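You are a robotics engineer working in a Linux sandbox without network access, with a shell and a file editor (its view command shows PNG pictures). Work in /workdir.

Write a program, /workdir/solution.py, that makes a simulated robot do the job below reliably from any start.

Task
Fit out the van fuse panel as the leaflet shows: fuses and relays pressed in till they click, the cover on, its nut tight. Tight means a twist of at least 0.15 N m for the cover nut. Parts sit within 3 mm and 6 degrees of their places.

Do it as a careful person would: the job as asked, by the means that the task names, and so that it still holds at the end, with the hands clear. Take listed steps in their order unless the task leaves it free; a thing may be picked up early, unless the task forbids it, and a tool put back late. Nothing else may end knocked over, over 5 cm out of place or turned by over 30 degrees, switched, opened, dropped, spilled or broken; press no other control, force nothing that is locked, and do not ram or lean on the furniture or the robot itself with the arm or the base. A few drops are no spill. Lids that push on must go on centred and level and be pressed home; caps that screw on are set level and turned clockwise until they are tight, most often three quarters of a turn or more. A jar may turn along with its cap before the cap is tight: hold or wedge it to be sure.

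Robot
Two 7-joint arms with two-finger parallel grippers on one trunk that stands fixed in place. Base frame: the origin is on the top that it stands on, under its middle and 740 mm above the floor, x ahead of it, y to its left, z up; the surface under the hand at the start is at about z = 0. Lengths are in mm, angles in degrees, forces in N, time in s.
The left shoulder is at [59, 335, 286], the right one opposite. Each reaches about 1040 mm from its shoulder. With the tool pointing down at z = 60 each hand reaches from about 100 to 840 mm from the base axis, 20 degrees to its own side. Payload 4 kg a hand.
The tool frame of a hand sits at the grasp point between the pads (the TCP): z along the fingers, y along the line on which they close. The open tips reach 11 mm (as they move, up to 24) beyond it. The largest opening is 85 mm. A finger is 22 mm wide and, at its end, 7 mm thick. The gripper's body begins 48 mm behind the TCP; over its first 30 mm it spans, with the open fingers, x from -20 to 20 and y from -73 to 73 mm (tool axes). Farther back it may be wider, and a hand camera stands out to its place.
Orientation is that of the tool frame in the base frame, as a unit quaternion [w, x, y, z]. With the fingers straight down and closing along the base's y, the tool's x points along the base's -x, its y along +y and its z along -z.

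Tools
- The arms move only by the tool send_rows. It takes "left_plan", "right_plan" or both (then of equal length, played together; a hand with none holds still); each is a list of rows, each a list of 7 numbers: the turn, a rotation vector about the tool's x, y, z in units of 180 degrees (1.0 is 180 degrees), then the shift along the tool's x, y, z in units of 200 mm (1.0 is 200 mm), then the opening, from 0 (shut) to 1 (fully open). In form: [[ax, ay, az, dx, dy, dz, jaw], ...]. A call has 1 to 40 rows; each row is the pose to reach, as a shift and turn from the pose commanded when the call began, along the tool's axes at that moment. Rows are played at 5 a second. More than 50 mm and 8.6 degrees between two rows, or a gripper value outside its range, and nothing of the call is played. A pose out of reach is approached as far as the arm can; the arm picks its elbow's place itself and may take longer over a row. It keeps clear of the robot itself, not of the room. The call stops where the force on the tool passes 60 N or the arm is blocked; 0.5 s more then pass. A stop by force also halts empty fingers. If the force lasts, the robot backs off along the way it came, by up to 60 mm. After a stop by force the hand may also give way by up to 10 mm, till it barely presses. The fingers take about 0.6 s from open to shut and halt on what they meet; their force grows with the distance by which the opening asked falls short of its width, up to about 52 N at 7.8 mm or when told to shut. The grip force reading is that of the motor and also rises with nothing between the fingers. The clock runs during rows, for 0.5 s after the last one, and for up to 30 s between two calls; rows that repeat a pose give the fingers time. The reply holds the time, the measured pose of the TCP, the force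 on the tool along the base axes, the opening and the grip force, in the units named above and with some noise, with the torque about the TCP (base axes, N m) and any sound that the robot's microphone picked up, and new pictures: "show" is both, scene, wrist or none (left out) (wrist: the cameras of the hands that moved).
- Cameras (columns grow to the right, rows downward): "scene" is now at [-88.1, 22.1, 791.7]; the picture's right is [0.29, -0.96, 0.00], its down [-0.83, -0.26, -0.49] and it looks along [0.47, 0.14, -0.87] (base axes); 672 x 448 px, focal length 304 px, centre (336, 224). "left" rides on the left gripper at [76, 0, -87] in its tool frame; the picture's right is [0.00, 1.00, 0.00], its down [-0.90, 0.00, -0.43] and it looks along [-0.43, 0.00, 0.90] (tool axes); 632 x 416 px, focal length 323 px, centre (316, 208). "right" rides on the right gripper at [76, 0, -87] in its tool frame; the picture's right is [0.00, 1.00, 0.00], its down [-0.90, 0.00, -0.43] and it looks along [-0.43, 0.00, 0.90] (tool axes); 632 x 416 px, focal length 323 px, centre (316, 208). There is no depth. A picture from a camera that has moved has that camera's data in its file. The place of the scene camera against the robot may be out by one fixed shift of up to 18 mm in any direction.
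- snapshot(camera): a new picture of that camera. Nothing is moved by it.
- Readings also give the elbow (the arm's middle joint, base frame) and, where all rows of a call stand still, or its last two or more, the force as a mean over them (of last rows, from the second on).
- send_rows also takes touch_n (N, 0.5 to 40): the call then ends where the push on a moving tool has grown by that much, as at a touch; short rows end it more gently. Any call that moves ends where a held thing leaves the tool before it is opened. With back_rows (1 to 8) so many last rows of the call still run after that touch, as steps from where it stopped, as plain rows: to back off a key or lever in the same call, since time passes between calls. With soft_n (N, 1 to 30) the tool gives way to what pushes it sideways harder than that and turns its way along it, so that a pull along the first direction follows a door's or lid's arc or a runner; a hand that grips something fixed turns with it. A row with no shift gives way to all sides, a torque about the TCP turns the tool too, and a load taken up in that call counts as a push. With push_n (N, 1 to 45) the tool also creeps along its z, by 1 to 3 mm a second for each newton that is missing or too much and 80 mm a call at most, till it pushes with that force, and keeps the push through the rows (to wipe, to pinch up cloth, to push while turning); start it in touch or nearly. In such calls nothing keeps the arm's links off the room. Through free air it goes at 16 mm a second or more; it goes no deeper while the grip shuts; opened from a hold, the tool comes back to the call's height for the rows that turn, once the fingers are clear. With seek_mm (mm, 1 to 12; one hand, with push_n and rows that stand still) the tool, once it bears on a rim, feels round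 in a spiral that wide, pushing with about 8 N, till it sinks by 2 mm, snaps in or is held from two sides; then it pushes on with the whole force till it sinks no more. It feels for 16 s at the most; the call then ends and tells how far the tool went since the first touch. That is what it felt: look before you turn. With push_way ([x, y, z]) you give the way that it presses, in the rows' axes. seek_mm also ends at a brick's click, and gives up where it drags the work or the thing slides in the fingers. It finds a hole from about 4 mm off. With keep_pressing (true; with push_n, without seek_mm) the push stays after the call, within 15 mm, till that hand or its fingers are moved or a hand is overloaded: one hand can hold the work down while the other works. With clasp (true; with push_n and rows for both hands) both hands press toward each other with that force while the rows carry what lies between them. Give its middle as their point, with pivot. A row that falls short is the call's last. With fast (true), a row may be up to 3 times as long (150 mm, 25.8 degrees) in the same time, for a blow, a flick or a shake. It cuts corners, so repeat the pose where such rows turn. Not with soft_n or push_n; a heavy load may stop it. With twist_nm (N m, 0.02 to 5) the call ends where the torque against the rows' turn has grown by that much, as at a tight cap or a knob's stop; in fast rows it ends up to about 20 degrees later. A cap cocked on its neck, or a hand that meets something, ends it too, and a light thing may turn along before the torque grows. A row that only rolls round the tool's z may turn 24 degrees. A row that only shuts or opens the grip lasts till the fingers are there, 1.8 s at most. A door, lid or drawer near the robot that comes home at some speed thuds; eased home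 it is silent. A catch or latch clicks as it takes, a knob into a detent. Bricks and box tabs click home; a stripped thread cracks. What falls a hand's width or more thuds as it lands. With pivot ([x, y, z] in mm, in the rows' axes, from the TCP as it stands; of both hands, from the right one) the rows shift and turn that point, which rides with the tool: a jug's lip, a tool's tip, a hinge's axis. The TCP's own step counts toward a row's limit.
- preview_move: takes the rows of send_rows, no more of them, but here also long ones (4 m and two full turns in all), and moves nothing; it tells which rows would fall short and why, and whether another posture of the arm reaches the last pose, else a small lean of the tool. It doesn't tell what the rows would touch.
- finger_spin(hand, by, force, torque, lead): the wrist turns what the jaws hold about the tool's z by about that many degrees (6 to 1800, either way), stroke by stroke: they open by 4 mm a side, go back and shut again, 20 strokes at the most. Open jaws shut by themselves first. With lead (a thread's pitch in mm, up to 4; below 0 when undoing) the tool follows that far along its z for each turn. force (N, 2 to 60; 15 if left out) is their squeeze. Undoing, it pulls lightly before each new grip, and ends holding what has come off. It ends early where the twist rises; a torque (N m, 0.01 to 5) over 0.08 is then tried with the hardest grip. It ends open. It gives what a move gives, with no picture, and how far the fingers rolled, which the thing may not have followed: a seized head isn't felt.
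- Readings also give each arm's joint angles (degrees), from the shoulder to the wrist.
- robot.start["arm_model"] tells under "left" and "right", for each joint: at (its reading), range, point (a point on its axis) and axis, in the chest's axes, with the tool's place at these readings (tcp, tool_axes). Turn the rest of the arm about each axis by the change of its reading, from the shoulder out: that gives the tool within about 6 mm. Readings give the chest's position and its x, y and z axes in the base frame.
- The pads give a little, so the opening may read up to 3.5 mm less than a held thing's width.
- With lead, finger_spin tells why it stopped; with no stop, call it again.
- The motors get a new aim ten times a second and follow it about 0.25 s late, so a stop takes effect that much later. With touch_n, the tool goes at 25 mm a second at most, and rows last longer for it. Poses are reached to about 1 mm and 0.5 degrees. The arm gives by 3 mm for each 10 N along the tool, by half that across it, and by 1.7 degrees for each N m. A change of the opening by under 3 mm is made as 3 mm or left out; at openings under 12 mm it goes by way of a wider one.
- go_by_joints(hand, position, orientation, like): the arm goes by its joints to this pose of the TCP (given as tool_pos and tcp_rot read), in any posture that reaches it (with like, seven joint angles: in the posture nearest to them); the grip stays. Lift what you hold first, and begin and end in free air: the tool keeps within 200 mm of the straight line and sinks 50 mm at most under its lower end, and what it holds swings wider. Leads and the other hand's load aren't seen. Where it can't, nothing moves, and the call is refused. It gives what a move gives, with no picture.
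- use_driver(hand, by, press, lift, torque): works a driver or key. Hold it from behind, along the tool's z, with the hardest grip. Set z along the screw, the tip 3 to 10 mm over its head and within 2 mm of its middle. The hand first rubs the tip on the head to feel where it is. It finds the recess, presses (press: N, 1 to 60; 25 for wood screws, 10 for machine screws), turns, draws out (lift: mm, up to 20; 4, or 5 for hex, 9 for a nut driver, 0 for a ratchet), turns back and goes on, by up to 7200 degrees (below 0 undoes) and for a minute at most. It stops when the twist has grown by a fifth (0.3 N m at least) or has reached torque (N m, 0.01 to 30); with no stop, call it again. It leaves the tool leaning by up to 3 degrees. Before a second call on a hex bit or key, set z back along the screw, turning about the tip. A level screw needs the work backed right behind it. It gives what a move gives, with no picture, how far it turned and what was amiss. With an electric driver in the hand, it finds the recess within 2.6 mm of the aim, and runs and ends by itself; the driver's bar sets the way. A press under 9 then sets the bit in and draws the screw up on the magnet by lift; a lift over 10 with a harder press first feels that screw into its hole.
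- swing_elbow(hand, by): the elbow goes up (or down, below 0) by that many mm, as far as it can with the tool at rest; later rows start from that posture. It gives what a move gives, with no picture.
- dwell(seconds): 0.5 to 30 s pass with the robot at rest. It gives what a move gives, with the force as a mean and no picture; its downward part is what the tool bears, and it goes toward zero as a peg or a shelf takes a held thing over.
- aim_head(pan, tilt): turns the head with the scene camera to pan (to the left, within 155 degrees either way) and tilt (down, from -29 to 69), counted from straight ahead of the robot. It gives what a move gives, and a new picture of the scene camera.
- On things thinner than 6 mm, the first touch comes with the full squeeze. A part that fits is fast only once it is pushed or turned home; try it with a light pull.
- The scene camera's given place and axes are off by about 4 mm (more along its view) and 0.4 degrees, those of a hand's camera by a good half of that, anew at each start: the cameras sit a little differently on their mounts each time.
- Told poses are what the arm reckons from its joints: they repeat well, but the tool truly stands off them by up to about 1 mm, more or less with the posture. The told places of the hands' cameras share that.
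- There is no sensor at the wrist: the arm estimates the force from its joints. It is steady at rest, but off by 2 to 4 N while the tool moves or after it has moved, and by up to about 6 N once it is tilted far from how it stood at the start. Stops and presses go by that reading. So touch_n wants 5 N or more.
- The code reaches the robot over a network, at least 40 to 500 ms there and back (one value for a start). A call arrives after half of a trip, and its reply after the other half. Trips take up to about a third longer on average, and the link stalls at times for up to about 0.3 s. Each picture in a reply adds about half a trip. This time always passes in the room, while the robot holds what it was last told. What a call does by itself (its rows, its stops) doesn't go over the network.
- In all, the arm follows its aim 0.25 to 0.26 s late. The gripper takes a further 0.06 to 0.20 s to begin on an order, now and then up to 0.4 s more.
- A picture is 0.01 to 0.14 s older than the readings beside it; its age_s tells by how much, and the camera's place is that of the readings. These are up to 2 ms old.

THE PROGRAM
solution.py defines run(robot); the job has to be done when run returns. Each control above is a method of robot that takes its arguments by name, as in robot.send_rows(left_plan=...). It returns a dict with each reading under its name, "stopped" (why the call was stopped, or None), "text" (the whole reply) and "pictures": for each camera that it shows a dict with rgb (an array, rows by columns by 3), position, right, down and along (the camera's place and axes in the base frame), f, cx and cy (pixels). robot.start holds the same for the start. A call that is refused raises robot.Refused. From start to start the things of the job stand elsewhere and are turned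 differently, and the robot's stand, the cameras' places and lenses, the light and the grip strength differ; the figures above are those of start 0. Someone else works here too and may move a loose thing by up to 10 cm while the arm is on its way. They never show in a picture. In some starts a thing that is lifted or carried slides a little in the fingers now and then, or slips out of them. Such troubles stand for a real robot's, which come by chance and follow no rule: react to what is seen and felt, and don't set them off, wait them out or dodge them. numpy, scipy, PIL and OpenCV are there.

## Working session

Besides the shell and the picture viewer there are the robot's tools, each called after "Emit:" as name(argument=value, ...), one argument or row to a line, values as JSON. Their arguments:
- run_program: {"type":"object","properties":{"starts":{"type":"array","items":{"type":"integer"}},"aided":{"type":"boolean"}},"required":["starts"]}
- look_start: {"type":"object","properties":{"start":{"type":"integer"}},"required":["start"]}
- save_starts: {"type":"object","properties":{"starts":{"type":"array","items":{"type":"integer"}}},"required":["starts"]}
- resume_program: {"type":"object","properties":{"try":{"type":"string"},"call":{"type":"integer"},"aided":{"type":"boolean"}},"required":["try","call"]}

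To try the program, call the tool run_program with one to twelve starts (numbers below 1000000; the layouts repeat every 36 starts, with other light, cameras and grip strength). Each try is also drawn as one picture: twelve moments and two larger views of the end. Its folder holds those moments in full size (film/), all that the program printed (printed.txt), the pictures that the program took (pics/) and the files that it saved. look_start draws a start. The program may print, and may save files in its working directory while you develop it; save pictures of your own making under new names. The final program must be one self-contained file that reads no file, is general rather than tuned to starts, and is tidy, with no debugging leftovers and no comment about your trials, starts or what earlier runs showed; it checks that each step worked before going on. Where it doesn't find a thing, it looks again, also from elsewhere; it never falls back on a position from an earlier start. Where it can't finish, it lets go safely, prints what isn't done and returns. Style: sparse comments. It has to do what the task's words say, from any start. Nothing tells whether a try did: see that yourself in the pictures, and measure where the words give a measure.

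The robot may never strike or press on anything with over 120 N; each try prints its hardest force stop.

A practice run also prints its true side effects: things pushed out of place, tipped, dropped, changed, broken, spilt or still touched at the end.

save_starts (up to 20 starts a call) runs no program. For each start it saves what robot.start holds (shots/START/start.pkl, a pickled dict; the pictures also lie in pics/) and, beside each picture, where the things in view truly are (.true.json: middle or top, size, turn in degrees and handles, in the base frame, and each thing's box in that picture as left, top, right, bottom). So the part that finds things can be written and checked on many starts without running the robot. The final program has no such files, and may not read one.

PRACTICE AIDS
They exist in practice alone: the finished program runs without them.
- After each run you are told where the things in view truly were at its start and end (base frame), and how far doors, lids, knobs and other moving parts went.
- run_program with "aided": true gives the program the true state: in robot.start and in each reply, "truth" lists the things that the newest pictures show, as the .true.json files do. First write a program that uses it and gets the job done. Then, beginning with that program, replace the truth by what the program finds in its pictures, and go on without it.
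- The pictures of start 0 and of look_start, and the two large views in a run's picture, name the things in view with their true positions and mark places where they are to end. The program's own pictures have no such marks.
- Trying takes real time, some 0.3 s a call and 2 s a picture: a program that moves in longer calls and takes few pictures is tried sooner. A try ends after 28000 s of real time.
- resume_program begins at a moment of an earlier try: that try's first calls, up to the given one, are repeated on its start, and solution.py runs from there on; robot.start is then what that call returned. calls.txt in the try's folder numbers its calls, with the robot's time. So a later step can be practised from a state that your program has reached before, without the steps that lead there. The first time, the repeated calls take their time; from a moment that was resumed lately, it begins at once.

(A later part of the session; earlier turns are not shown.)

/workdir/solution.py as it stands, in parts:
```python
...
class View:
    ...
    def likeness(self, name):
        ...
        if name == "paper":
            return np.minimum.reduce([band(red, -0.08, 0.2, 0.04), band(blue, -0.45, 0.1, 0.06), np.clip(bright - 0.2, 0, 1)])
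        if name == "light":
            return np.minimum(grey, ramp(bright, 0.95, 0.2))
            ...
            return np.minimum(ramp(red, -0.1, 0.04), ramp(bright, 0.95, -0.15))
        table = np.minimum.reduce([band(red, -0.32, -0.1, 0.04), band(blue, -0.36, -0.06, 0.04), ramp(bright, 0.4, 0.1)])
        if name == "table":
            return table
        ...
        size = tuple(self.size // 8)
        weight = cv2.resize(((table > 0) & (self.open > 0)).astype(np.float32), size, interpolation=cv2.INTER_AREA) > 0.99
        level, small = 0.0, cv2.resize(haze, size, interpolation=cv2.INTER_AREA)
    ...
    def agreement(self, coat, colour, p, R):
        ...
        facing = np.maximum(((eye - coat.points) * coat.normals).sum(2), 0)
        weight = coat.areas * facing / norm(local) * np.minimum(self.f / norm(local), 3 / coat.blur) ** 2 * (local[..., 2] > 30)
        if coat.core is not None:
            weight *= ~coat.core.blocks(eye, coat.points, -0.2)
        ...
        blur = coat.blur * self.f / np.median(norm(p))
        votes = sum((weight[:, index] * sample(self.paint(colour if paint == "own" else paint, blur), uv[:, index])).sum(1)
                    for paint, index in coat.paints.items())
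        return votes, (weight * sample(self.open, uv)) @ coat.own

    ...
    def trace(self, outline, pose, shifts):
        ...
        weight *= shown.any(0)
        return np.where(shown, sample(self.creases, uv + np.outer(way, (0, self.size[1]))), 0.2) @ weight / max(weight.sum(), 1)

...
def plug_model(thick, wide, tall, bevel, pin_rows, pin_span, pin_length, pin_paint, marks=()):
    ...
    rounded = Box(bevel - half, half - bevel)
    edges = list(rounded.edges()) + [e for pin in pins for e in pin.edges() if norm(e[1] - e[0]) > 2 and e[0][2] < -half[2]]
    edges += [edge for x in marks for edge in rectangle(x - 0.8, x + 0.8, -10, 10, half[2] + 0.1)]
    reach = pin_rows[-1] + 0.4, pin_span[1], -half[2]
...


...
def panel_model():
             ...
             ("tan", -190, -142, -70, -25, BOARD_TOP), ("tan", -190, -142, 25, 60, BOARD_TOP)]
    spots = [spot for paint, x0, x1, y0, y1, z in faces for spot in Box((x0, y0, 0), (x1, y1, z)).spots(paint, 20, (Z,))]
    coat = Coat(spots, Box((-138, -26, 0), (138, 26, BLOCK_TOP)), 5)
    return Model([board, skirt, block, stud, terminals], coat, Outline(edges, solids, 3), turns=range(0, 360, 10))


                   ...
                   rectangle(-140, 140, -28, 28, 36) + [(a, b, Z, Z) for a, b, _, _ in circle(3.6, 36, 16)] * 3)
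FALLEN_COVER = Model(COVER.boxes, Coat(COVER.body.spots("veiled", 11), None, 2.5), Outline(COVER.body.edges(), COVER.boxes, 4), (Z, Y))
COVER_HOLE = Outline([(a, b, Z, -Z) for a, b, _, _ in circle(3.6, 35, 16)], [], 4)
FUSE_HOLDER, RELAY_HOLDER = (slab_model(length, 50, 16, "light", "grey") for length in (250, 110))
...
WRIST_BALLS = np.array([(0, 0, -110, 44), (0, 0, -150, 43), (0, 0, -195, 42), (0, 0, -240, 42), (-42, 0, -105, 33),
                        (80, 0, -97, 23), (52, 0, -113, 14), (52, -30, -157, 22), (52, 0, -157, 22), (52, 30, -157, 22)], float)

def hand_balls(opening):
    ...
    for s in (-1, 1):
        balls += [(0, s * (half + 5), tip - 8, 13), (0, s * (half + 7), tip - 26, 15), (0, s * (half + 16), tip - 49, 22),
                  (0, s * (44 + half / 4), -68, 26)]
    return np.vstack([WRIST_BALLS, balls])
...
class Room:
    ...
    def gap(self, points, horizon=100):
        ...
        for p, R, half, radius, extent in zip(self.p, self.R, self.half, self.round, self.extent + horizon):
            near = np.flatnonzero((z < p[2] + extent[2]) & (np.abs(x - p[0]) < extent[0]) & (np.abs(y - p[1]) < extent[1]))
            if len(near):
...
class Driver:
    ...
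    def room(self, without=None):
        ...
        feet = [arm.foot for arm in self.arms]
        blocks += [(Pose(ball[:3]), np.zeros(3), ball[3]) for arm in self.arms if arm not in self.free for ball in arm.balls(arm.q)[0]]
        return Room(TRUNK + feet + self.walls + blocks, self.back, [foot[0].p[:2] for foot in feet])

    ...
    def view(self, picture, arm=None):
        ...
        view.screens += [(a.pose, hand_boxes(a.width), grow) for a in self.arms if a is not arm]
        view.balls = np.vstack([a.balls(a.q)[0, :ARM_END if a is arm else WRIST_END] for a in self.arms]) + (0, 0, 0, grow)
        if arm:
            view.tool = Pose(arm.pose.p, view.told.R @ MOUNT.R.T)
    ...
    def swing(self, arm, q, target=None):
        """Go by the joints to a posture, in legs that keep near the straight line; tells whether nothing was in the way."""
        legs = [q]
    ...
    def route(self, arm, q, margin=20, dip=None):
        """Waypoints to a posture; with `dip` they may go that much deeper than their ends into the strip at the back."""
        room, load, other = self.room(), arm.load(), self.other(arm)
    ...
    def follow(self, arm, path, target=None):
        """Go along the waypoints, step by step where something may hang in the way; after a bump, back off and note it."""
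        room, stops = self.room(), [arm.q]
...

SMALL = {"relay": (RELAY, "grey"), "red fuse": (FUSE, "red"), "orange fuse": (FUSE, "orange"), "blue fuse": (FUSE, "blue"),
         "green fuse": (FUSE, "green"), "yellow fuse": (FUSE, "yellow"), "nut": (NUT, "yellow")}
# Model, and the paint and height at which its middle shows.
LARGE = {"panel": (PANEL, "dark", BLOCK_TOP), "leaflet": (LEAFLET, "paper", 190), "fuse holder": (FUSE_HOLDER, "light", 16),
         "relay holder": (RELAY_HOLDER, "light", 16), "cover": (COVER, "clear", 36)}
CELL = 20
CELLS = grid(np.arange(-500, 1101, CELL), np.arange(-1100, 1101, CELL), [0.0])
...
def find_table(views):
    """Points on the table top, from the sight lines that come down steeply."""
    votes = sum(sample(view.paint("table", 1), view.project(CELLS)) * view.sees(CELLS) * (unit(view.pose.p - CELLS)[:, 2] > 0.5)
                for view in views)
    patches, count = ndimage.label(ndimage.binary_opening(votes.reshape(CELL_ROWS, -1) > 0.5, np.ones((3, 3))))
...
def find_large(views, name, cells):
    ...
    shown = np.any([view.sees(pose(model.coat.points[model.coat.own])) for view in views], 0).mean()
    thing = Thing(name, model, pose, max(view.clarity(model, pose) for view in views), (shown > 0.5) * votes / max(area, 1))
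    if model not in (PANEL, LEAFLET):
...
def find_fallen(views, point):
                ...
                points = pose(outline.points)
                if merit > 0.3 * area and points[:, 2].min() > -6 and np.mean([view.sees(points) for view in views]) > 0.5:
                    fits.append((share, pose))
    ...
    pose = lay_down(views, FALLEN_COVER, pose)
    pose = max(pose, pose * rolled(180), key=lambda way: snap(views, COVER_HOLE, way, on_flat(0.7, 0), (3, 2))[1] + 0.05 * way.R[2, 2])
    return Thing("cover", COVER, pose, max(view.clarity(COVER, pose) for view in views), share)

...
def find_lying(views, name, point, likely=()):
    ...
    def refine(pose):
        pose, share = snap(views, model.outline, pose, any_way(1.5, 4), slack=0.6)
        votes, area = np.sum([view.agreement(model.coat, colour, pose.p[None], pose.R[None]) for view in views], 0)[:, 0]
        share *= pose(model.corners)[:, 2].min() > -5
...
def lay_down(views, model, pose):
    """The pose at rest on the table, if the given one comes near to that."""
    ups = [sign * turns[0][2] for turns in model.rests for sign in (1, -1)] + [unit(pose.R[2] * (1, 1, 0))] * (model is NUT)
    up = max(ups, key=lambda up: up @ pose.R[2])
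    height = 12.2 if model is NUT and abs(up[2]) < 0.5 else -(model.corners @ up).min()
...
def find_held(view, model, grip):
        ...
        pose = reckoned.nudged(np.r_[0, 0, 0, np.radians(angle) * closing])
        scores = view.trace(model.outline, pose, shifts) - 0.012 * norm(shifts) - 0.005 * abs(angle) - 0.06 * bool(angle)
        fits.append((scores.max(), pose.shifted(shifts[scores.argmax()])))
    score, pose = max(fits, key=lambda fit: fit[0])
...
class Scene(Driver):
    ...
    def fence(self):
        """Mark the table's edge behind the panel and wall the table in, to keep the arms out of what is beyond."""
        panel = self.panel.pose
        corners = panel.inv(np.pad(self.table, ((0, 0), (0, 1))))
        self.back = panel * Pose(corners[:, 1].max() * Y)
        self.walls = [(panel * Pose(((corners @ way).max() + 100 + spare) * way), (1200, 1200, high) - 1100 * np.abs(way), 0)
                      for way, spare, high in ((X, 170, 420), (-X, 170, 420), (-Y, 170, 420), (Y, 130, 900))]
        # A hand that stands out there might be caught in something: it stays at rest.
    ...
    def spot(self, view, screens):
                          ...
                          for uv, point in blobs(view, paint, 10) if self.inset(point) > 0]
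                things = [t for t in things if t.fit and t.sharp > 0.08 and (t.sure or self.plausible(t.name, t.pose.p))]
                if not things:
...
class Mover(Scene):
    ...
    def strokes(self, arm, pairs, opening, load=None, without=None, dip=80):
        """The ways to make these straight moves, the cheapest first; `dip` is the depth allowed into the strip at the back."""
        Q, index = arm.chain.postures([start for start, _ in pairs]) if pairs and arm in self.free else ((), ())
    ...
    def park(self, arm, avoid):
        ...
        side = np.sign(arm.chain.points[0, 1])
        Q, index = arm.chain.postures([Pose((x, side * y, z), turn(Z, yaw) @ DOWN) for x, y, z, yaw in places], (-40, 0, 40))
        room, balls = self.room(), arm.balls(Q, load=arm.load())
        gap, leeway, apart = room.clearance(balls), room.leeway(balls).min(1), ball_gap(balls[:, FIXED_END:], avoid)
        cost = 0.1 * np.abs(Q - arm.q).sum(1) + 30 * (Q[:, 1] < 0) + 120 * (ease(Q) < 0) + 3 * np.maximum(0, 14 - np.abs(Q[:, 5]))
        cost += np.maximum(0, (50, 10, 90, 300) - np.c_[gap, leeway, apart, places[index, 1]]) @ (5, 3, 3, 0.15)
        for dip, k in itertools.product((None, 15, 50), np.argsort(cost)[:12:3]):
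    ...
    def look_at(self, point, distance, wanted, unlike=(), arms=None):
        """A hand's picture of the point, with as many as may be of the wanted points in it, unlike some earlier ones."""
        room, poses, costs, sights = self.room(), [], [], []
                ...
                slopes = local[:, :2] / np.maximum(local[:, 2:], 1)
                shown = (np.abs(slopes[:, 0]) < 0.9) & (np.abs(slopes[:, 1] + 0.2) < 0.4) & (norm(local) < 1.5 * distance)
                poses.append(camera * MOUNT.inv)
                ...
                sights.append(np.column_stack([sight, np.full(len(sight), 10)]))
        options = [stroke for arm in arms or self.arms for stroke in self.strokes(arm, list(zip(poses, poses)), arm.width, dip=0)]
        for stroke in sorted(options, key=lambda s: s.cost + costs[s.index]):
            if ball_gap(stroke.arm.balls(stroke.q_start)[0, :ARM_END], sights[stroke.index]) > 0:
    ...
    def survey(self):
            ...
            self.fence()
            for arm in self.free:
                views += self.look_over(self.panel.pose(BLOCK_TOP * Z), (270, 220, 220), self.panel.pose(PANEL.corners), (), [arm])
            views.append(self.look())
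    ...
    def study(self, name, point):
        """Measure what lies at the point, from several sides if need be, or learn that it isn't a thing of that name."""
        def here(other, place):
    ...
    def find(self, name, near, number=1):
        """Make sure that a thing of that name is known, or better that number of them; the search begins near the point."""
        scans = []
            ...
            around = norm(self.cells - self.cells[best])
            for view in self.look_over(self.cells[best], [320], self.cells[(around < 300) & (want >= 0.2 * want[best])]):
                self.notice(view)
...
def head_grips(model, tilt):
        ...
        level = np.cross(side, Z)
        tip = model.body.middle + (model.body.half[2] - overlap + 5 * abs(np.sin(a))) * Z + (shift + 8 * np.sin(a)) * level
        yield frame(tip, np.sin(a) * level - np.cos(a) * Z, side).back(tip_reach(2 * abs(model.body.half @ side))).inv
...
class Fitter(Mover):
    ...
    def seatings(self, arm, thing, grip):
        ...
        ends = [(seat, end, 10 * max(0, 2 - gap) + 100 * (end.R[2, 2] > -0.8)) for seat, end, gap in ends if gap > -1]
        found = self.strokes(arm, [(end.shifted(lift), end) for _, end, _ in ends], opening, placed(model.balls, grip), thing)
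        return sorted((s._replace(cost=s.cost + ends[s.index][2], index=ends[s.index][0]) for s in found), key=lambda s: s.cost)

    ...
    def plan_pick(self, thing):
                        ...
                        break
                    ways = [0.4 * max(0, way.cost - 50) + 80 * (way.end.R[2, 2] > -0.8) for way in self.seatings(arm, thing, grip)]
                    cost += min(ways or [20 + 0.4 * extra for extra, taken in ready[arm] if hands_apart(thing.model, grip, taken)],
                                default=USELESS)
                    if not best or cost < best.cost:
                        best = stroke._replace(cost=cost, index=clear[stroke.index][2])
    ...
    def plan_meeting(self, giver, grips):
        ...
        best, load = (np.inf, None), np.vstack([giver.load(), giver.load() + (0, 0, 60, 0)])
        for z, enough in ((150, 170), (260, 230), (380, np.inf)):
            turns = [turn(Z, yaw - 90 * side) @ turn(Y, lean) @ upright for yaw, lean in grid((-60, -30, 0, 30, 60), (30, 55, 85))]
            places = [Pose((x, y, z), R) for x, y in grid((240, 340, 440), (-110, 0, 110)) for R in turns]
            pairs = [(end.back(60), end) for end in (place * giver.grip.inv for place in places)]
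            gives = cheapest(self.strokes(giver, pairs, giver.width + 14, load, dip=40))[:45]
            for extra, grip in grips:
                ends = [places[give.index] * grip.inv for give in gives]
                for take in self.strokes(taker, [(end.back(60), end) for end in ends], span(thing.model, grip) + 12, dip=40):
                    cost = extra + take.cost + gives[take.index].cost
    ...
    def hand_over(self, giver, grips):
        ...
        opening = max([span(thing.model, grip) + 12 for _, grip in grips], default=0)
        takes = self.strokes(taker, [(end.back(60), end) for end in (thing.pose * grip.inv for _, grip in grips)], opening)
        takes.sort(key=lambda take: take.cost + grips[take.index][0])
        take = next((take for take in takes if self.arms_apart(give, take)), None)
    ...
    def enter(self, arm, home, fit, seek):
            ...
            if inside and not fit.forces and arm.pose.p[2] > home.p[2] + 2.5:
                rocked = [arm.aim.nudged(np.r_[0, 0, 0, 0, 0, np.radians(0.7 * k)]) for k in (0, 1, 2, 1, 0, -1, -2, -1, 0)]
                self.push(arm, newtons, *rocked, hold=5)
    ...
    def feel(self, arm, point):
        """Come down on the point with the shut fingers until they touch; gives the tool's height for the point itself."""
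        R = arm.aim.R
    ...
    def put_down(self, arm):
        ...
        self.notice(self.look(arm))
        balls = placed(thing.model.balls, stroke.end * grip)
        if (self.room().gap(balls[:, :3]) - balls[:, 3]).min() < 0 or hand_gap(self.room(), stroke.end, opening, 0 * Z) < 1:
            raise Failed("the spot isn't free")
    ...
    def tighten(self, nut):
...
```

```bash
cd /workdir/dev; cat ed.py; cp -r src src_v8; cat > e.py <<'EOF'
from ed import *
def wrap(n, old, new): sub(n, old, new)
S=" "
# 20
sub(20,"""            return np.minimum.reduce([band(red, -0.08, 0.2, 0.04), band(blue, -0.45, 0.1, 0.06), np.clip(bright - 0.2, 0, 1)])""",
"""            return np.minimum.reduce([band(red, -0.08, 0.2, 0.04), band(blue, -0.45, 0.1, 0.06),
                                      np.clip(bright - 0.2, 0, 1)])""")
sub(20,"""        table = np.minimum.reduce([band(red, -0.32, -0.1, 0.04), band(blue, -0.36, -0.06, 0.04), ramp(bright, 0.4, 0.1)])""",
"""        table = np.minimum.reduce([band(red, -0.32, -0.1, 0.04), band(blue, -0.36, -0.06, 0.04),
                                   ramp(bright, 0.4, 0.1)])""")
sub(20,"""        weight = cv2.resize(((table > 0) & (self.open > 0)).astype(np.float32), size, interpolation=cv2.INTER_AREA) > 0.99""",
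"""        weight = cv2.resize(np.float32((table > 0) & (self.open > 0)), size, interpolation=cv2.INTER_AREA) > 0.99""")
sub(20,"""        weight = coat.areas * facing / norm(local) * np.minimum(self.f / norm(local), 3 / coat.blur) ** 2 * (local[..., 2] > 30)""",
"""        weight = coat.areas * facing / norm(local) * np.minimum(self.f / norm(local), 3 / coat.blur) ** 2
        weight *= local[..., 2] > 30""")
sub(20,"""        votes = sum((weight[:, index] * sample(self.paint(colour if paint == "own" else paint, blur), uv[:, index])).sum(1)
                    for paint, index in coat.paints.items())""",
"""        votes = sum((weight[:, k] * sample(self.paint(colour if paint == "own" else paint, blur), uv[:, k])).sum(1)
                    for paint, k in coat.paints.items())""")
sub(20,"""        return np.where(shown, sample(self.creases, uv + np.outer(way, (0, self.size[1]))), 0.2) @ weight / max(weight.sum(), 1)""",
"""        nearness = np.where(shown, sample(self.creases, uv + np.outer(way, (0, self.size[1]))), 0.2)
        return nearness @ weight / max(weight.sum(), 1)""")
# 30
sub(30,"""    edges = list(rounded.edges()) + [e for pin in pins for e in pin.edges() if norm(e[1] - e[0]) > 2 and e[0][2] < -half[2]]""",
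"""    edges = list(rounded.edges())
    edges += [e for pin in pins for e in pin.edges() if norm(e[1] - e[0]) > 2 and e[0][2] < -half[2]]""")
sub(30,"""    spots = [spot for paint, x0, x1, y0, y1, z in faces for spot in Box((x0, y0, 0), (x1, y1, z)).spots(paint, 20, (Z,))]""",
"""    spots = [spot for paint, x0, x1, y0, y1, z in faces
             for spot in Box((x0, y0, 0), (x1, y1, z)).spots(paint, 20, (Z,))]""")
sub(30,"""FALLEN_COVER = Model(COVER.boxes, Coat(COVER.body.spots("veiled", 11), None, 2.5), Outline(COVER.body.edges(), COVER.boxes, 4), (Z, Y))""",
"""FALLEN_COVER = Model(COVER.boxes, Coat(COVER.body.spots("veiled", 11), None, 2.5),
                     Outline(COVER.body.edges(), COVER.boxes, 4), (Z, Y))""")
sub(30,"""                        (80, 0, -97, 23), (52, 0, -113, 14), (52, -30, -157, 22), (52, 0, -157, 22), (52, 30, -157, 22)], float)""",
"""                        (80, 0, -97, 23), (52, 0, -113, 14), *[(52, y, -157, 22) for y in (-30, 0, 30)]], float)""")
sub(30,"""        balls += [(0, s * (half + 5), tip - 8, 13), (0, s * (half + 7), tip - 26, 15), (0, s * (half + 16), tip - 49, 22),
                  (0, s * (44 + half / 4), -68, 26)]""",
"""        balls += [(0, s * (half + 5), tip - 8, 13), (0, s * (half + 7), tip - 26, 15),
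                  (0, s * (half + 16), tip - 49, 22), (0, s * (44 + half / 4), -68, 26)]""")
# 40
sub(40,"""            near = np.flatnonzero((z < p[2] + extent[2]) & (np.abs(x - p[0]) < extent[0]) & (np.abs(y - p[1]) < extent[1]))""",
"""            near = np.flatnonzero((np.abs(x - p[0]) < extent[0]) & (np.abs(y - p[1]) < extent[1])
                                  & (z < p[2] + extent[2]))""")
# 50
sub(50,"""        blocks += [(Pose(ball[:3]), np.zeros(3), ball[3]) for arm in self.arms if arm not in self.free for ball in arm.balls(arm.q)[0]]""",
"""        blocks += [(Pose(ball[:3]), np.zeros(3), ball[3])
                   for arm in self.arms if arm not in self.free for ball in arm.balls(arm.q)[0]]""")
sub(50,"""        view.balls = np.vstack([a.balls(a.q)[0, :ARM_END if a is arm else WRIST_END] for a in self.arms]) + (0, 0, 0, grow)""",
"""        view.balls = np.vstack([a.balls(a.q)[0, :ARM_END if a is arm else WRIST_END] for a in self.arms])
        view.balls[:, 3] += grow""")
sub(50,"Go by the joints to a posture, in legs that keep near the straight line; tells whether nothing was in the way.",
"Go by the joints to a posture, in legs that keep near the straight line; tells whether the way was free.")
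sub(50,"Waypoints to a posture; with `dip` they may go that much deeper than their ends into the strip at the back.",
"Waypoints to a posture; with `dip` they may go that much deeper than their ends into the back strip.")
sub(50,"Go along the waypoints, step by step where something may hang in the way; after a bump, back off and note it.",
"Go along the waypoints, step by step where something may hang in the way; after a bump, back off.")
# 60
sub(60,"""SMALL = {"relay": (RELAY, "grey"), "red fuse": (FUSE, "red"), "orange fuse": (FUSE, "orange"), "blue fuse": (FUSE, "blue"),
         "green fuse": (FUSE, "green"), "yellow fuse": (FUSE, "yellow"), "nut": (NUT, "yellow")}""",
"""SMALL = {"relay": (RELAY, "grey"), "red fuse": (FUSE, "red"), "orange fuse": (FUSE, "orange"),
         "blue fuse": (FUSE, "blue"), "green fuse": (FUSE, "green"), "yellow fuse": (FUSE, "yellow"),
         "nut": (NUT, "yellow")}""")
sub(60,"""LARGE = {"panel": (PANEL, "dark", BLOCK_TOP), "leaflet": (LEAFLET, "paper", 190), "fuse holder": (FUSE_HOLDER, "light", 16),
         "relay holder": (RELAY_HOLDER, "light", 16), "cover": (COVER, "clear", 36)}""",
"""LARGE = {"panel": (PANEL, "dark", BLOCK_TOP), "leaflet": (LEAFLET, "paper", 190),
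         "fuse holder": (FUSE_HOLDER, "light", 16), "relay holder": (RELAY_HOLDER, "light", 16),
         "cover": (COVER, "clear", 36)}""")
sub(60,"""    votes = sum(sample(view.paint("table", 1), view.project(CELLS)) * view.sees(CELLS) * (unit(view.pose.p - CELLS)[:, 2] > 0.5)
                for view in views)""",
"""    votes = sum(sample(view.paint("table", 1), view.project(CELLS)) * view.sees(CELLS)
                * (unit(view.pose.p - CELLS)[:, 2] > 0.5) for view in views)""")
sub(60,"""    thing = Thing(name, model, pose, max(view.clarity(model, pose) for view in views), (shown > 0.5) * votes / max(area, 1))""",
"""    sharp = max(view.clarity(model, pose) for view in views)
    thing = Thing(name, model, pose, sharp, (shown > 0.5) * votes / max(area, 1))""")
sub(60,"""                if merit > 0.3 * area and points[:, 2].min() > -6 and np.mean([view.sees(points) for view in views]) > 0.5:""",
"""                shown = np.mean([view.sees(points) for view in views])
                if merit > 0.3 * area and points[:, 2].min() > -6 and shown > 0.5:""")
sub(60,"""    pose = max(pose, pose * rolled(180), key=lambda way: snap(views, COVER_HOLE, way, on_flat(0.7, 0), (3, 2))[1] + 0.05 * way.R[2, 2])""",
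"""    pose = max(pose, pose * rolled(180),
               key=lambda way: snap(views, COVER_HOLE, way, on_flat(0.7, 0), (3, 2))[1] + 0.05 * way.R[2, 2])""")
sub(60,"""        votes, area = np.sum([view.agreement(model.coat, colour, pose.p[None], pose.R[None]) for view in views], 0)[:, 0]""",
"""        votes, area = np.sum([v.agreement(model.coat, colour, pose.p[None], pose.R[None]) for v in views], 0)[:, 0]""")
sub(60,"""    ups = [sign * turns[0][2] for turns in model.rests for sign in (1, -1)] + [unit(pose.R[2] * (1, 1, 0))] * (model is NUT)""",
"""    ups = [sign * turns[0][2] for turns in model.rests for sign in (1, -1)]
    ups += [unit(pose.R[2] * (1, 1, 0))] * (model is NUT)""")
sub(60,"""        scores = view.trace(model.outline, pose, shifts) - 0.012 * norm(shifts) - 0.005 * abs(angle) - 0.06 * bool(angle)""",
"""        scores = view.trace(model.outline, pose, shifts) - 0.012 * norm(shifts)
        scores -= 0.005 * abs(angle) + 0.06 * bool(angle)""")
sub(60,"""        self.walls = [(panel * Pose(((corners @ way).max() + 100 + spare) * way), (1200, 1200, high) - 1100 * np.abs(way), 0)
                      for way, spare, high in ((X, 170, 420), (-X, 170, 420), (-Y, 170, 420), (Y, 130, 900))]""",
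"""        self.walls = [(panel * Pose(((corners @ way).max() + out) * way), (1200, 1200, high) - 1100 * np.abs(way), 0)
                      for way, out, high in ((X, 270, 420), (-X, 270, 420), (-Y, 270, 420), (Y, 230, 900))]""")
sub(60,"""                things = [t for t in things if t.fit and t.sharp > 0.08 and (t.sure or self.plausible(t.name, t.pose.p))]""",
"""                things = [thing for thing in things if thing.fit and thing.sharp > 0.08
                          and (thing.sure or self.plausible(thing.name, thing.pose.p))]""")
# 70
sub(70,"The ways to make these straight moves, the cheapest first; `dip` is the depth allowed into the strip at the back.",
"The ways to make these straight moves, the cheapest first; `dip` is the depth allowed into the back strip.")
sub(70,"""        Q, index = arm.chain.postures([Pose((x, side * y, z), turn(Z, yaw) @ DOWN) for x, y, z, yaw in places], (-40, 0, 40))""",
"""        poses = [Pose((x, side * y, z), turn(Z, yaw) @ DOWN) for x, y, z, yaw in places]
        Q, index = arm.chain.postures(poses, (-40, 0, 40))""")
sub(70,"""        cost = 0.1 * np.abs(Q - arm.q).sum(1) + 30 * (Q[:, 1] < 0) + 120 * (ease(Q) < 0) + 3 * np.maximum(0, 14 - np.abs(Q[:, 5]))""",
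"""        cost = 0.1 * np.abs(Q - arm.q).sum(1) + 30 * (Q[:, 1] < 0) + 120 * (ease(Q) < 0)
        cost += 3 * np.maximum(0, 14 - np.abs(Q[:, 5]))""")
sub(70,"A hand's picture of the point, with as many as may be of the wanted points in it, unlike some earlier ones.",
"A hand's picture of the point, unlike some earlier ones, with as many of the wanted points as may be.")
sub(70,"""                shown = (np.abs(slopes[:, 0]) < 0.9) & (np.abs(slopes[:, 1] + 0.2) < 0.4) & (norm(local) < 1.5 * distance)""",
"""                shown = (np.abs(slopes + (0, 0.2)) < (0.9, 0.4)).all(1) & (norm(local) < 1.5 * distance)""")
sub(70,"""        options = [stroke for arm in arms or self.arms for stroke in self.strokes(arm, list(zip(poses, poses)), arm.width, dip=0)]""",
"""        options = [stroke for arm in arms or self.arms
                   for stroke in self.strokes(arm, list(zip(poses, poses)), arm.width, dip=0)]""")
sub(70,"""            for arm in self.free:
                views += self.look_over(self.panel.pose(BLOCK_TOP * Z), (270, 220, 220), self.panel.pose(PANEL.corners), (), [arm])""",
"""            panel = self.panel.pose
            for arm in self.free:
                views += self.look_over(panel(BLOCK_TOP * Z), (270, 220, 220), panel(PANEL.corners), arms=[arm])""")
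sub(70,"Measure what lies at the point, from several sides if need be, or learn that it isn't a thing of that name.",
"Measure what lies at the point, from several sides if need be, or learn that it is no such thing.")
sub(70,"Make sure that a thing of that name is known, or better that number of them; the search begins near the point.",
"Make sure that a thing of that name is known, or better that number of them; the search begins `near`.")
sub(70,"""            for view in self.look_over(self.cells[best], [320], self.cells[(around < 300) & (want >= 0.2 * want[best])]):""",
"""            wanted = self.cells[(around < 300) & (want >= 0.2 * want[best])]
            for view in self.look_over(self.cells[best], [320], wanted):""")
# 80
sub(80,"""        tip = model.body.middle + (model.body.half[2] - overlap + 5 * abs(np.sin(a))) * Z + (shift + 8 * np.sin(a)) * level""",
"""        height = model.body.half[2] - overlap + 5 * abs(np.sin(a))
        tip = model.body.middle + height * Z + (shift + 8 * np.sin(a)) * level""")
sub(80,"""        found = self.strokes(arm, [(end.shifted(lift), end) for _, end, _ in ends], opening, placed(model.balls, grip), thing)
        return sorted((s._replace(cost=s.cost + ends[s.index][2], index=ends[s.index][0]) for s in found), key=lambda s: s.cost)""",
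"""        pairs = [(end.shifted(lift), end) for _, end, _ in ends]
        found = [stroke._replace(cost=stroke.cost + ends[stroke.index][2], index=ends[stroke.index][0])
                 for stroke in self.strokes(arm, pairs, opening, placed(model.balls, grip), thing)]
        return sorted(found, key=lambda stroke: stroke.cost)""")
sub(80,"""                    ways = [0.4 * max(0, way.cost - 50) + 80 * (way.end.R[2, 2] > -0.8) for way in self.seatings(arm, thing, grip)]
                    cost += min(ways or [20 + 0.4 * extra for extra, taken in ready[arm] if hands_apart(thing.model, grip, taken)],
                                default=USELESS)""",
"""                    ways = [0.4 * max(0, way.cost - 50) + 80 * (way.end.R[2, 2] > -0.8)
                            for way in self.seatings(arm, thing, grip)]
                    cost += min(ways or [20 + 0.4 * extra for extra, taken in ready[arm]
                                         if hands_apart(thing.model, grip, taken)], default=USELESS)""")
sub(80,"""        for z, enough in ((150, 170), (260, 230), (380, np.inf)):
            turns = [turn(Z, yaw - 90 * side) @ turn(Y, lean) @ upright for yaw, lean in grid((-60, -30, 0, 30, 60), (30, 55, 85))]
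""",
"""        turns = [turn(Z, yaw - 90 * side) @ turn(Y, lean) @ upright
                 for yaw, lean in grid((-60, -30, 0, 30, 60), (30, 55, 85))]
        for z, enough in ((150, 170), (260, 230), (380, np.inf)):
""")
sub(80,"""                ends = [places[give.index] * grip.inv for give in gives]
                for take in self.strokes(taker, [(end.back(60), end) for end in ends], span(thing.model, grip) + 12, dip=40):""",
"""                pairs = [(end.back(60), end) for end in (places[give.index] * grip.inv for give in gives)]
                for take in self.strokes(taker, pairs, span(thing.model, grip) + 12, dip=40):""")
sub(80,"""        takes = self.strokes(taker, [(end.back(60), end) for end in (thing.pose * grip.inv for _, grip in grips)], opening)
""",
"""        ends = [thing.pose * grip.inv for _, grip in grips]
        takes = self.strokes(taker, [(end.back(60), end) for end in ends], opening)
""")
sub(80,"""                rocked = [arm.aim.nudged(np.r_[0, 0, 0, 0, 0, np.radians(0.7 * k)]) for k in (0, 1, 2, 1, 0, -1, -2, -1, 0)]""",
"""                rocked = [Pose(arm.aim.p, turn(Z, 0.7 * k) @ arm.aim.R) for k in (0, 1, 2, 1, 0, -1, -2, -1, 0)]""")
sub(80,"Come down on the point with the shut fingers until they touch; gives the tool's height for the point itself.",
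"Come down on the point with shut fingers until they touch; gives the tool's height for the point itself.")
sub(80,"""        balls = placed(thing.model.balls, stroke.end * grip)
        if (self.room().gap(balls[:, :3]) - balls[:, 3]).min() < 0 or hand_gap(self.room(), stroke.end, opening, 0 * Z) < 1:""",
"""        room, balls = self.room(), placed(thing.model.balls, stroke.end * grip)
        if (room.gap(balls[:, :3]) - balls[:, 3]).min() < 0 or hand_gap(room, stroke.end, opening, 0 * Z) < 1:""")
sub(80,"""                stop = self.call("finger_spin", hand=arm.name, by=sweep, force=20, torque=NUT_TWIST, lead=NUT_LEAD)["stopped"]
                arm.aim = arm.pose""",
"""                reply = self.call("finger_spin", hand=arm.name, by=sweep, force=20, torque=NUT_TWIST, lead=NUT_LEAD)
                arm.aim, stop = arm.pose, reply["stopped"]""")
EOF
python3 e.py; grep -n -E '^.{121,}$' src/* | cut -c1-200; cat src/[1-8]*.py > /workdir/solution.py; python3 -m py_compile /workdir/solution.py && echo ok; wc /workdir/solution.py
```

```text
def sub(f,a,b):
    f='/workdir/dev/src/'+{'10':'10_base','20':'20_see','30':'30_models','40':'40_room','50':'50_drive','60':'60_scene','70':'70_reach','80':'80_job'}[str(f)]+'.py'
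    s=open(f).read(); assert s.count(a)==1,(f,a,s.count(a)); open(f,'w').write(s.replace(a,b))
def between(f,a,b,new):
    f='/workdir/dev/src/'+{'10':'10_base','20':'20_see','30':'30_models','40':'40_room','50':'50_drive','60':'60_scene','70':'70_reach','80':'80_job'}[str(f)]+'.py'
    s=open(f).read(); assert s.count(a)==1,(f,a,s.count(a)); i=s.index(a); j=s.index(b,i+1) if b else len(s); open(f,'w').write(s[:i]+new+s[j:])
ok
  2157  14107 111804 /workdir/solution.py
```

```bash
cd /workdir/dev; export OMP_NUM_THREADS=1 OPENBLAS_NUM_THREADS=1; head -30 mock.py; (timeout 400 python3 mock.py 'range(0,2)' 2>&1 | tail -20)
```

```text
from data import *
import time,traceback
class MockRobot:
    class Refused(Exception): pass
    def __init__(self,s):
        self.start,_,A=load(s); self.truth=[true_thing(t) for t in A if t['name']!='brown fuse']
        self.ch={h:Chain(self.start,h) for h in HANDS}
        self.q={h:np.array(self.start[h+'_joint angles'],float) for h in HANDS}
        self.pose={h:self.ch[h].tool(self.q[h]) for h in HANDS}
        self.w={h:85.2 for h in HANDS}; self.t=0; self.n=0; self.pics=0; self.F=None; self.log=[]; self.worst=99; self.spins=0; self.exposed=0; self.deep=(0,)
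    def reply(self,text='',stopped=None):
        r={'text':text,'stopped':stopped,'clock':self.t}; self.n+=1
        for h in HANDS:
            x,y,z,w=Rotation.from_matrix(self.pose[h].R).as_quat()
            r.update({h+'_tool_pos':self.pose[h].p,h+'_tcp_rot':[w,x,y,z],h+'_joint angles':self.q[h].copy(),h+'_width':self.w[h],h+'_wrist_force':[0,0,0]})
        return r
    def send_rows(self,left_plan=None,right_plan=None,**o):
        h='left' if left_plan else 'right'; rows=left_plan or right_plan; P=self.pose[h]
        assert len(rows)<=40,len(rows)
        if o.get('touch_n')==6:
            self.flips=getattr(self,'flips',0)+1
            if self.flips>int(os.environ.get('FLIP',0)): return self.reply()
        for r in rows:
            T=P*Pose(np.array(r[3:6])*200,Rotation.from_rotvec(np.array(r[:3])*np.pi).as_matrix())
            Q,ok=self.ch[h].settle([self.q[h]],T.p,T.R)
            if not ok[0]:
                if self.ch[h].slack(Q)[0]<-3 or self.ch[h].tool(Q[0]).apart(T)[0]>2: self.log.append(f'SHORT {h} slack {self.ch[h].slack(Q)[0]:.0f}'); break
            self.q[h]=Q[0]; self.pose[h]=T
        self.t+=len(rows)*0.2+0.5
        jaw=rows[-1][6]*85.2; arm=self.F.arms[HANDS.index(h)]
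0 cpu 42s sim 484s calls 267 pics 31 exposed 0 deep (0,) p p | yel L29/t0/w14 m150 p iR25/t0 p | gre L21/t0/w14 m150 p iR21/t0 | yel L32/t15/w14 m150 p iR20/t0 p | ora L22/t0/w14 m150 iR17/t0 | red L21/t0/w14 m150 p iR15/t0 p | blu L21/t0/w14 m150 p iR14/t0 p | rel R26/t0/w14 m150 iL17/t0 | rel R41/t0/w14 m150 iL65/t0 | cov L0/t0/w14 iL43/t0 | nut L0/t0/w14 iL34/t0 sweep150 p p p
1 cpu 34s sim 473s calls 266 pics 28 exposed 4 deep (-2, 'r', 19, array([126., 319., 400.]), 0) p p | yel R28/t0/w14 m150 iL20/t0 p | gre R24/t0/w14 m150 iL22/t0 | yel STUCK(hidden) | ora p R27/t0/w14 m150 iL24/t0 p | red R21/t0/w14 m150 p iL15/t0 p | blu p R29/t0/w14 m150 iL24/t0 p | rel L45/t15/w14 m150 iR22/t0 p | rel R52/t30/w14 m150 iL21/t0 p | cov L0/t0/w14 iL12/t0 | nut p R43/t30/w14 iR17/t30 sweep150 p p p
```

Emit:
run_program(
  starts=[120,126,129,131,134,141],
)

```text
start 120: the program ran to its end; ended at 1094 s after 369 calls; force stops 0; side effects: none; picture: runs/045_start120/film.png
truly, at the start (base frame, mm): fuse cover middle [405.0, 168.0, 18.0], turned 38.0 degrees; yellow fuse middle [244.0, 417.0, 5.0], turned -23.0 degrees; green fuse middle [346.0, 522.0, 5.0], turned -111.0 degrees; yellow fuse middle [587.0, 329.0, 5.0], turned 7.0 degrees; orange fuse middle [516.0, 726.0, 5.0], turned -11.0 degrees; red fuse middle [654.0, 513.0, 5.0], turned -9.0 degrees; blue fuse middle [304.0, 386.0, 5.0], turned -162.0 degrees; plug-in relay middle [230.0, 341.0, 14.0], turned -148.0 degrees; plug-in relay middle [222.0, 33.0, 14.0], turned 142.0 degrees; cover nut middle [564.0, 215.0, 7.0], turned -42.0 degrees; brown fuse middle [537.0, 523.0, 20.0], turned -135.0 degrees; fuse holder middle [537.0, 523.0, 8.0], turned -135.0 degrees; leaflet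 middle [627.0, 36.0, 133.0], turned -132.0 degrees; relay holder middle [106.0, 92.0, 8.0], turned -135.0 degrees
truly, at the end (base frame, mm): fuse cover middle [315.0, 251.0, 44.0], turned 45.0 degrees; yellow fuse middle [332.0, 268.0, 34.0], turned -135.0 degrees; green fuse middle [348.0, 285.0, 34.0], turned -135.0 degrees; yellow fuse middle [365.0, 302.0, 34.0], turned 45.0 degrees; orange fuse middle [297.0, 234.0, 34.0], turned 45.0 degrees; red fuse middle [280.0, 217.0, 34.0], turned 45.0 degrees; blue fuse middle [264.0, 200.0, 34.0], turned -135.0 degrees; plug-in relay middle [395.0, 330.0, 37.0], turned -135.0 degrees; plug-in relay middle [235.0, 173.0, 37.0], turned 45.0 degrees; cover nut middle [315.0, 251.0, 69.0], turned -68.0 degrees; brown fuse middle [537.0, 523.0, 20.0], turned -135.0 degrees; fuse holder middle [537.0, 523.0, 8.0], turned -135.0 degrees
The panel is fitted out.

start 126: the program ran to its end; ended at 1040 s after 352 calls; force stops 0; side effects: none; picture: runs/045_start126/film.png
truly, at the start (base frame, mm): fuse cover middle [430.0, -356.0, 18.0], turned 68.0 degrees; yellow fuse middle [414.0, -53.0, 5.0], turned -10.0 degrees; green fuse middle [307.0, 167.0, 5.0], turned -118.0 degrees; yellow fuse middle [116.0, 235.0, 5.0], turned 83.0 degrees; orange fuse middle [323.0, 260.0, 5.0], turned -1.0 degrees; red fuse middle [123.0, 166.0, 5.0], turned 124.0 degrees; blue fuse middle [292.0, 47.0, 5.0], turned -146.0 degrees; plug-in relay middle [125.0, -144.0, 14.0], turned -63.0 degrees; plug-in relay middle [285.0, -439.0, 14.0], turned -45.0 degrees; cover nut middle [27.0, 224.0, 7.0], turned 80.0 degrees; leaflet middle [631.0, -158.0, 133.0], turned -90.0 degrees; brown fuse middle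 [210.0, 150.0, 20.0], turned -90.0 degrees; fuse holder middle [210.0, 150.0, 8.0], turned -90.0 degrees; relay holder middle [210.0, -460.0, 8.0], turned -90.0 degrees
truly, at the end (base frame, mm): fuse cover middle [244.0, -200.0, 44.0], turned -90.0 degrees; yellow fuse middle [245.0, -128.0, 34.0], turned 90.0 degrees; green fuse middle [245.0, -152.0, 34.0], turned 90.0 degrees; yellow fuse middle [245.0, -176.0, 34.0], turned -90.0 degrees; orange fuse middle [245.0, -224.0, 34.0], turned 90.0 degrees; red fuse middle [245.0, -248.0, 34.0], turned 90.0 degrees; blue fuse middle [245.0, -272.0, 34.0], turned 90.0 degrees; plug-in relay middle [245.0, -88.0, 37.0], turned 90.0 degrees; plug-in relay middle [244.0, -312.0, 38.0], turned -90.0 degrees; cover nut middle [245.0, -200.0, 69.0], turned 137.0 degrees; relay holder middle [210.0, -460.0, 8.0], turned -90.0 degrees; brown fuse middle [210.0, 150.0, 20.0], turned -90.0 degrees; fuse holder middle [210.0, 150.0, 8.0], turned -90.0 degrees; leaflet middle [631.0, -158.0, 133.0], turned -90.0 degrees
The panel is fitted out.

start 129: the program ran to its end; ended at 1159 s after 419 calls; force stops 0; side effects: none; picture: runs/045_start129/film.png
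truly, at the start (base frame, mm): fuse cover middle [341.0, 101.0, 18.0], turned -158.0 degrees; yellow fuse middle [276.0, 405.0, 5.0], turned -113.0 degrees; green fuse middle [680.0, 531.0, 5.0], turned -164.0 degrees; yellow fuse middle [458.0, 263.0, 5.0], turned 180.0 degrees; orange fuse middle [617.0, 707.0, 5.0], turned 77.0 degrees; red fuse middle [426.0, 534.0, 5.0], turned 38.0 degrees; blue fuse middle [546.0, 307.0, 5.0], turned 131.0 degrees; plug-in relay middle [152.0, 310.0, 14.0], turned 105.0 degrees; plug-in relay middle [2.0, 119.0, 14.0], turned -54.0 degrees; cover nut middle [517.0, 366.0, 7.0], turned 159.0 degrees; brown fuse middle [537.0, 523.0, 20.0], turned -135.0 degrees; leaflet middle [626.0, 18.0, 133.0], turned -134.0 degrees; fuse holder middle [537.0, 523.0, 8.0], turned -135.0 degrees; relay holder middle [106.0, 92.0, 8.0], turned -135.0 degrees
truly, at the end (base frame, mm): fuse cover middle [315.0, 251.0, 44.0], turned -135.0 degrees; yellow fuse middle [332.0, 268.0, 34.0], turned -135.0 degrees; green fuse middle [348.0, 285.0, 34.0], turned 45.0 degrees; yellow fuse middle [365.0, 302.0, 34.0], turned 45.0 degrees; orange fuse middle [297.0, 234.0, 34.0], turned -135.0 degrees; red fuse middle [280.0, 217.0, 34.0], turned 45.0 degrees; blue fuse middle [263.0, 200.0, 34.0], turned 45.0 degrees; plug-in relay middle [236.0, 172.0, 38.0], turned 45.0 degrees; plug-in relay middle [395.0, 330.0, 37.0], turned -135.0 degrees; cover nut middle [315.0, 251.0, 69.0], turned 113.0 degrees; brown fuse middle [537.0, 523.0, 20.0], turned -135.0 degrees; fuse holder middle [537.0, 523.0, 8.0], turned -135.0 degrees
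something fell from the left hand; trying again
the cover didn't go home; trying again
the cover didn't go home; trying again
The panel is fitted out.

start 131: the program ran to its end; ended at 1014 s after 347 calls; force stops 0; side effects: none; picture: runs/045_start131/film.png
truly, at the start (base frame, mm): fuse cover middle [403.0, -364.0, 18.0], turned 94.0 degrees; yellow fuse middle [51.0, -151.0, 5.0], turned -27.0 degrees; green fuse middle [144.0, 8.0, 5.0], turned -168.0 degrees; yellow fuse middle [60.0, -224.0, 5.0], turned 88.0 degrees; orange fuse middle [11.0, 143.0, 5.0], turned 102.0 degrees; red fuse middle [452.0, -8.0, 5.0], turned -81.0 degrees; blue fuse middle [118.0, 239.0, 5.0], turned 169.0 degrees; plug-in relay middle [323.0, -391.0, 14.0], turned 174.0 degrees; plug-in relay middle [286.0, -496.0, 14.0], turned 45.0 degrees; cover nut middle [341.0, 26.0, 7.0], turned -146.0 degrees; relay holder middle [210.0, -460.0, 8.0], turned -90.0 degrees; leaflet middle [601.0, -288.0, 133.0], turned -82.0 degrees
truly, at the end (base frame, mm): fuse cover middle [245.0, -201.0, 44.0], turned -90.0 degrees; yellow fuse middle [245.0, -128.0, 34.0], turned -90.0 degrees; green fuse middle [245.0, -152.0, 34.0], turned 90.0 degrees; yellow fuse middle [245.0, -176.0, 34.0], turned -90.0 degrees; orange fuse middle [245.0, -224.0, 34.0], turned 90.0 degrees; red fuse middle [245.0, -248.0, 34.0], turned 90.0 degrees; blue fuse middle [245.0, -272.0, 34.0], turned 90.0 degrees; plug-in relay middle [246.0, -312.0, 37.0], turned -90.0 degrees; plug-in relay middle [246.0, -88.0, 37.0], turned -90.0 degrees; cover nut middle [245.0, -200.0, 69.0], turned -154.0 degrees; leaflet middle [601.0, -288.0, 133.0], turned -82.0 degrees; relay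 holder middle [210.0, -460.0, 8.0], turned -90.0 degrees
The panel is fitted out.

start 134: the program ran to its end; ended at 1218 s after 430 calls; force stops 0; side effects: none; picture: runs/045_start134/film.png
truly, at the start (base frame, mm): fuse cover middle [327.0, -286.0, 18.0], turned 97.0 degrees; yellow fuse middle [356.0, -74.0, 5.0], turned -101.0 degrees; green fuse middle [27.0, -118.0, 5.0], turned -157.0 degrees; yellow fuse middle [231.0, 83.0, 5.0], turned -148.0 degrees; orange fuse middle [57.0, 213.0, 5.0], turned -92.0 degrees; red fuse middle [85.0, -81.0, 5.0], turned 11.0 degrees; blue fuse middle [417.0, 97.0, 5.0], turned 122.0 degrees; plug-in relay middle [301.0, -546.0, 14.0], turned 48.0 degrees; plug-in relay middle [278.0, -472.0, 14.0], turned -14.0 degrees; cover nut middle [280.0, 18.0, 7.0], turned 13.0 degrees; leaflet middle [569.0, -321.0, 133.0], turned -80.0 degrees
truly, at the end (base frame, mm): fuse cover middle [195.0, -250.0, 44.0], turned 90.0 degrees; yellow fuse middle [195.0, -178.0, 34.0], turned 90.0 degrees; green fuse middle [195.0, -202.0, 34.0], turned -90.0 degrees; yellow fuse middle [195.0, -226.0, 34.0], turned 90.0 degrees; orange fuse middle [195.0, -274.0, 34.0], turned 90.0 degrees; red fuse middle [195.0, -298.0, 34.0], turned -90.0 degrees; blue fuse middle [195.0, -322.0, 34.0], turned -90.0 degrees; plug-in relay middle [196.0, -138.0, 37.0], turned -90.0 degrees; plug-in relay middle [195.0, -363.0, 38.0], turned 90.0 degrees; cover nut middle [195.0, -250.0, 69.0], turned 24.0 degrees; relay holder middle [160.0, -510.0, 8.0], turned -90.0 degrees
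the red fuse wasn't where the fingers went; trying again
The panel is fitted out.

start 141: the program ran to its end; ended at 1328 s after 404 calls; force stops 0; side effects: none; picture: runs/045_start141/film.png
truly, at the start (base frame, mm): fuse cover middle [333.0, 57.0, 18.0], turned -148.0 degrees; yellow fuse middle [644.0, 418.0, 5.0], turned -67.0 degrees; green fuse middle [565.0, 244.0, 5.0], turned -11.0 degrees; yellow fuse middle [326.0, 495.0, 5.0], turned 35.0 degrees; orange fuse middle [263.0, 530.0, 5.0], turned 43.0 degrees; red fuse middle [235.0, 397.0, 5.0], turned -156.0 degrees; blue fuse middle [494.0, 390.0, 5.0], turned -62.0 degrees; plug-in relay middle [-42.0, 84.0, 14.0], turned 178.0 degrees; plug-in relay middle [121.0, 269.0, 14.0], turned -70.0 degrees; cover nut middle [566.0, 675.0, 7.0], turned 96.0 degrees; leaflet middle [620.0, 15.0, 133.0], turned -134.0 degrees; brown fuse middle [537.0, 523.0, 20.0], turned -135.0 degrees; fuse holder middle [537.0, 523.0, 8.0], turned -135.0 degrees
truly, at the end (base frame, mm): fuse cover middle [315.0, 251.0, 44.0], turned -135.0 degrees; yellow fuse middle [331.0, 268.0, 34.0], turned 45.0 degrees; green fuse middle [348.0, 285.0, 34.0], turned 45.0 degrees; yellow fuse middle [365.0, 302.0, 34.0], turned 45.0 degrees; orange fuse middle [297.0, 234.0, 34.0], turned -135.0 degrees; red fuse middle [281.0, 217.0, 34.0], turned 45.0 degrees; blue fuse middle [264.0, 200.0, 34.0], turned 45.0 degrees; plug-in relay middle [395.0, 330.0, 37.0], turned -135.0 degrees; plug-in relay middle [236.0, 171.0, 37.0], turned 45.0 degrees; cover nut middle [315.0, 251.0, 69.0], turned -5.0 degrees; brown fuse middle [537.0, 523.0, 20.0], turned -135.0 degrees; fuse holder middle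 [537.0, 523.0, 8.0], turned -135.0 degrees
the orange fuse wasn't where the fingers went; trying again
The panel is fitted out.
```

View /workdir/runs/045_start129/film.png

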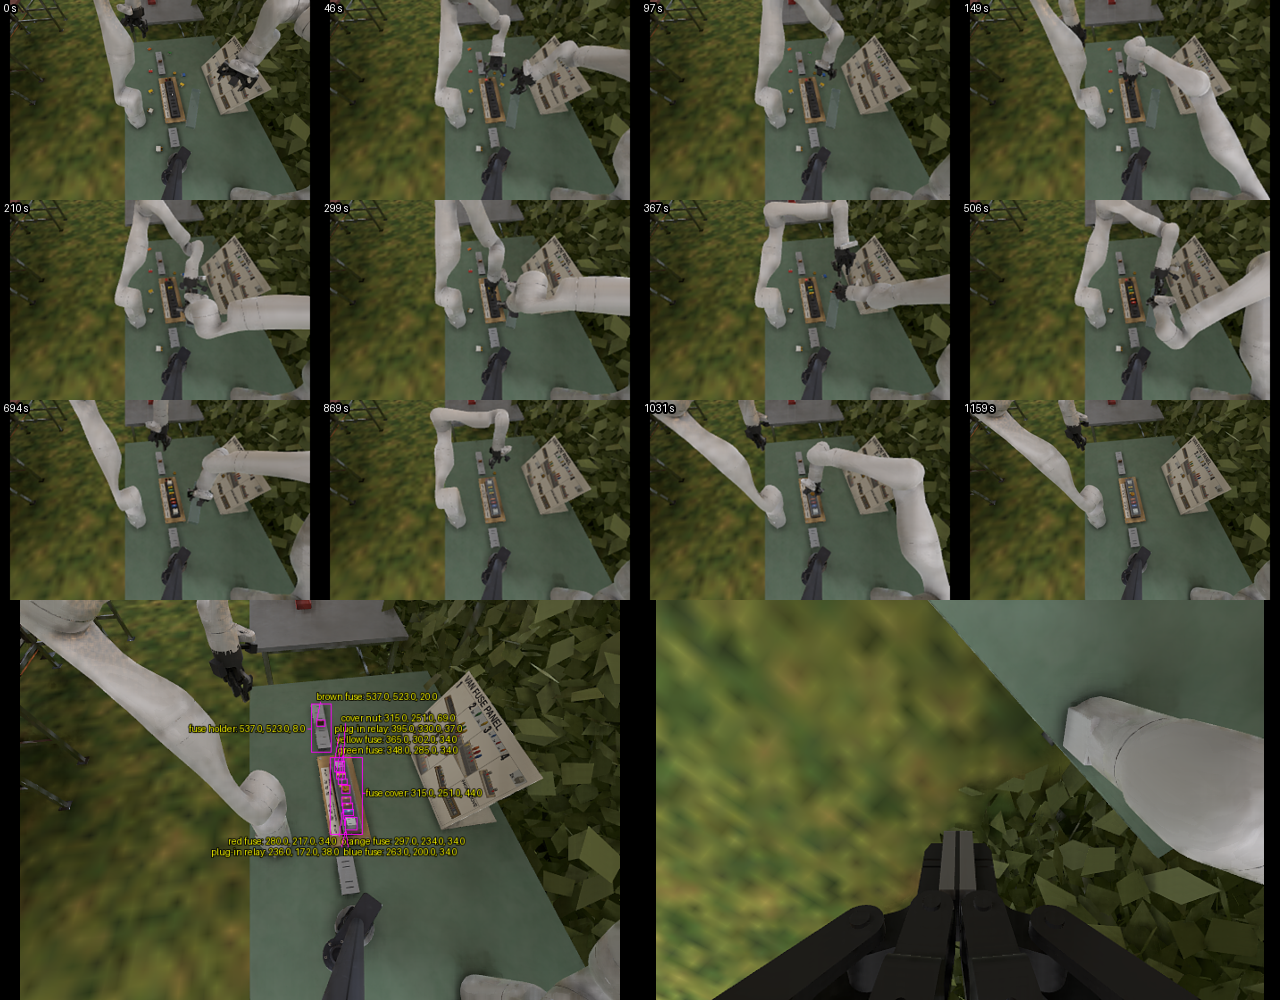

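```bash
cd /workdir/runs; ls 045_start129; ls 045_start129/pics | wc -l; tail -32 045_start129/calls.txt | cut -c1-220
```

```text
calls.txt
film
film.png
pics
printed.txt
solution.py
106
386 972.0 s finger_spin
387 977.8 s send_rows
388 986.6 s finger_spin
389 992.7 s send_rows
390 1001.5 s finger_spin
391 1007.6 s send_rows
392 1016.5 s finger_spin
393 1022.3 s send_rows
394 1031.2 s finger_spin
395 1037.0 s send_rows
396 1045.8 s finger_spin
397 1051.9 s send_rows
398 1060.8 s finger_spin
399 1066.6 s send_rows
400 1075.5 s finger_spin
401 1081.5 s send_rows
402 1090.4 s finger_spin
403 1096.4 s send_rows
404 1105.2 s finger_spin
405 1111.3 s send_rows
406 1120.1 s finger_spin
407 1126.2 s send_rows
408 1139.9 s finger_spin
409 1141.4 s send_rows
410 1142.9 s send_rows
411 1144.5 s send_rows
412 1147.5 s send_rows
413 1149.6 s send_rows
414 1150.6 s go_by_joints
415 1154.8 s go_by_joints
416 1156.2 s go_by_joints
417 1158.7 s go_by_joints
```

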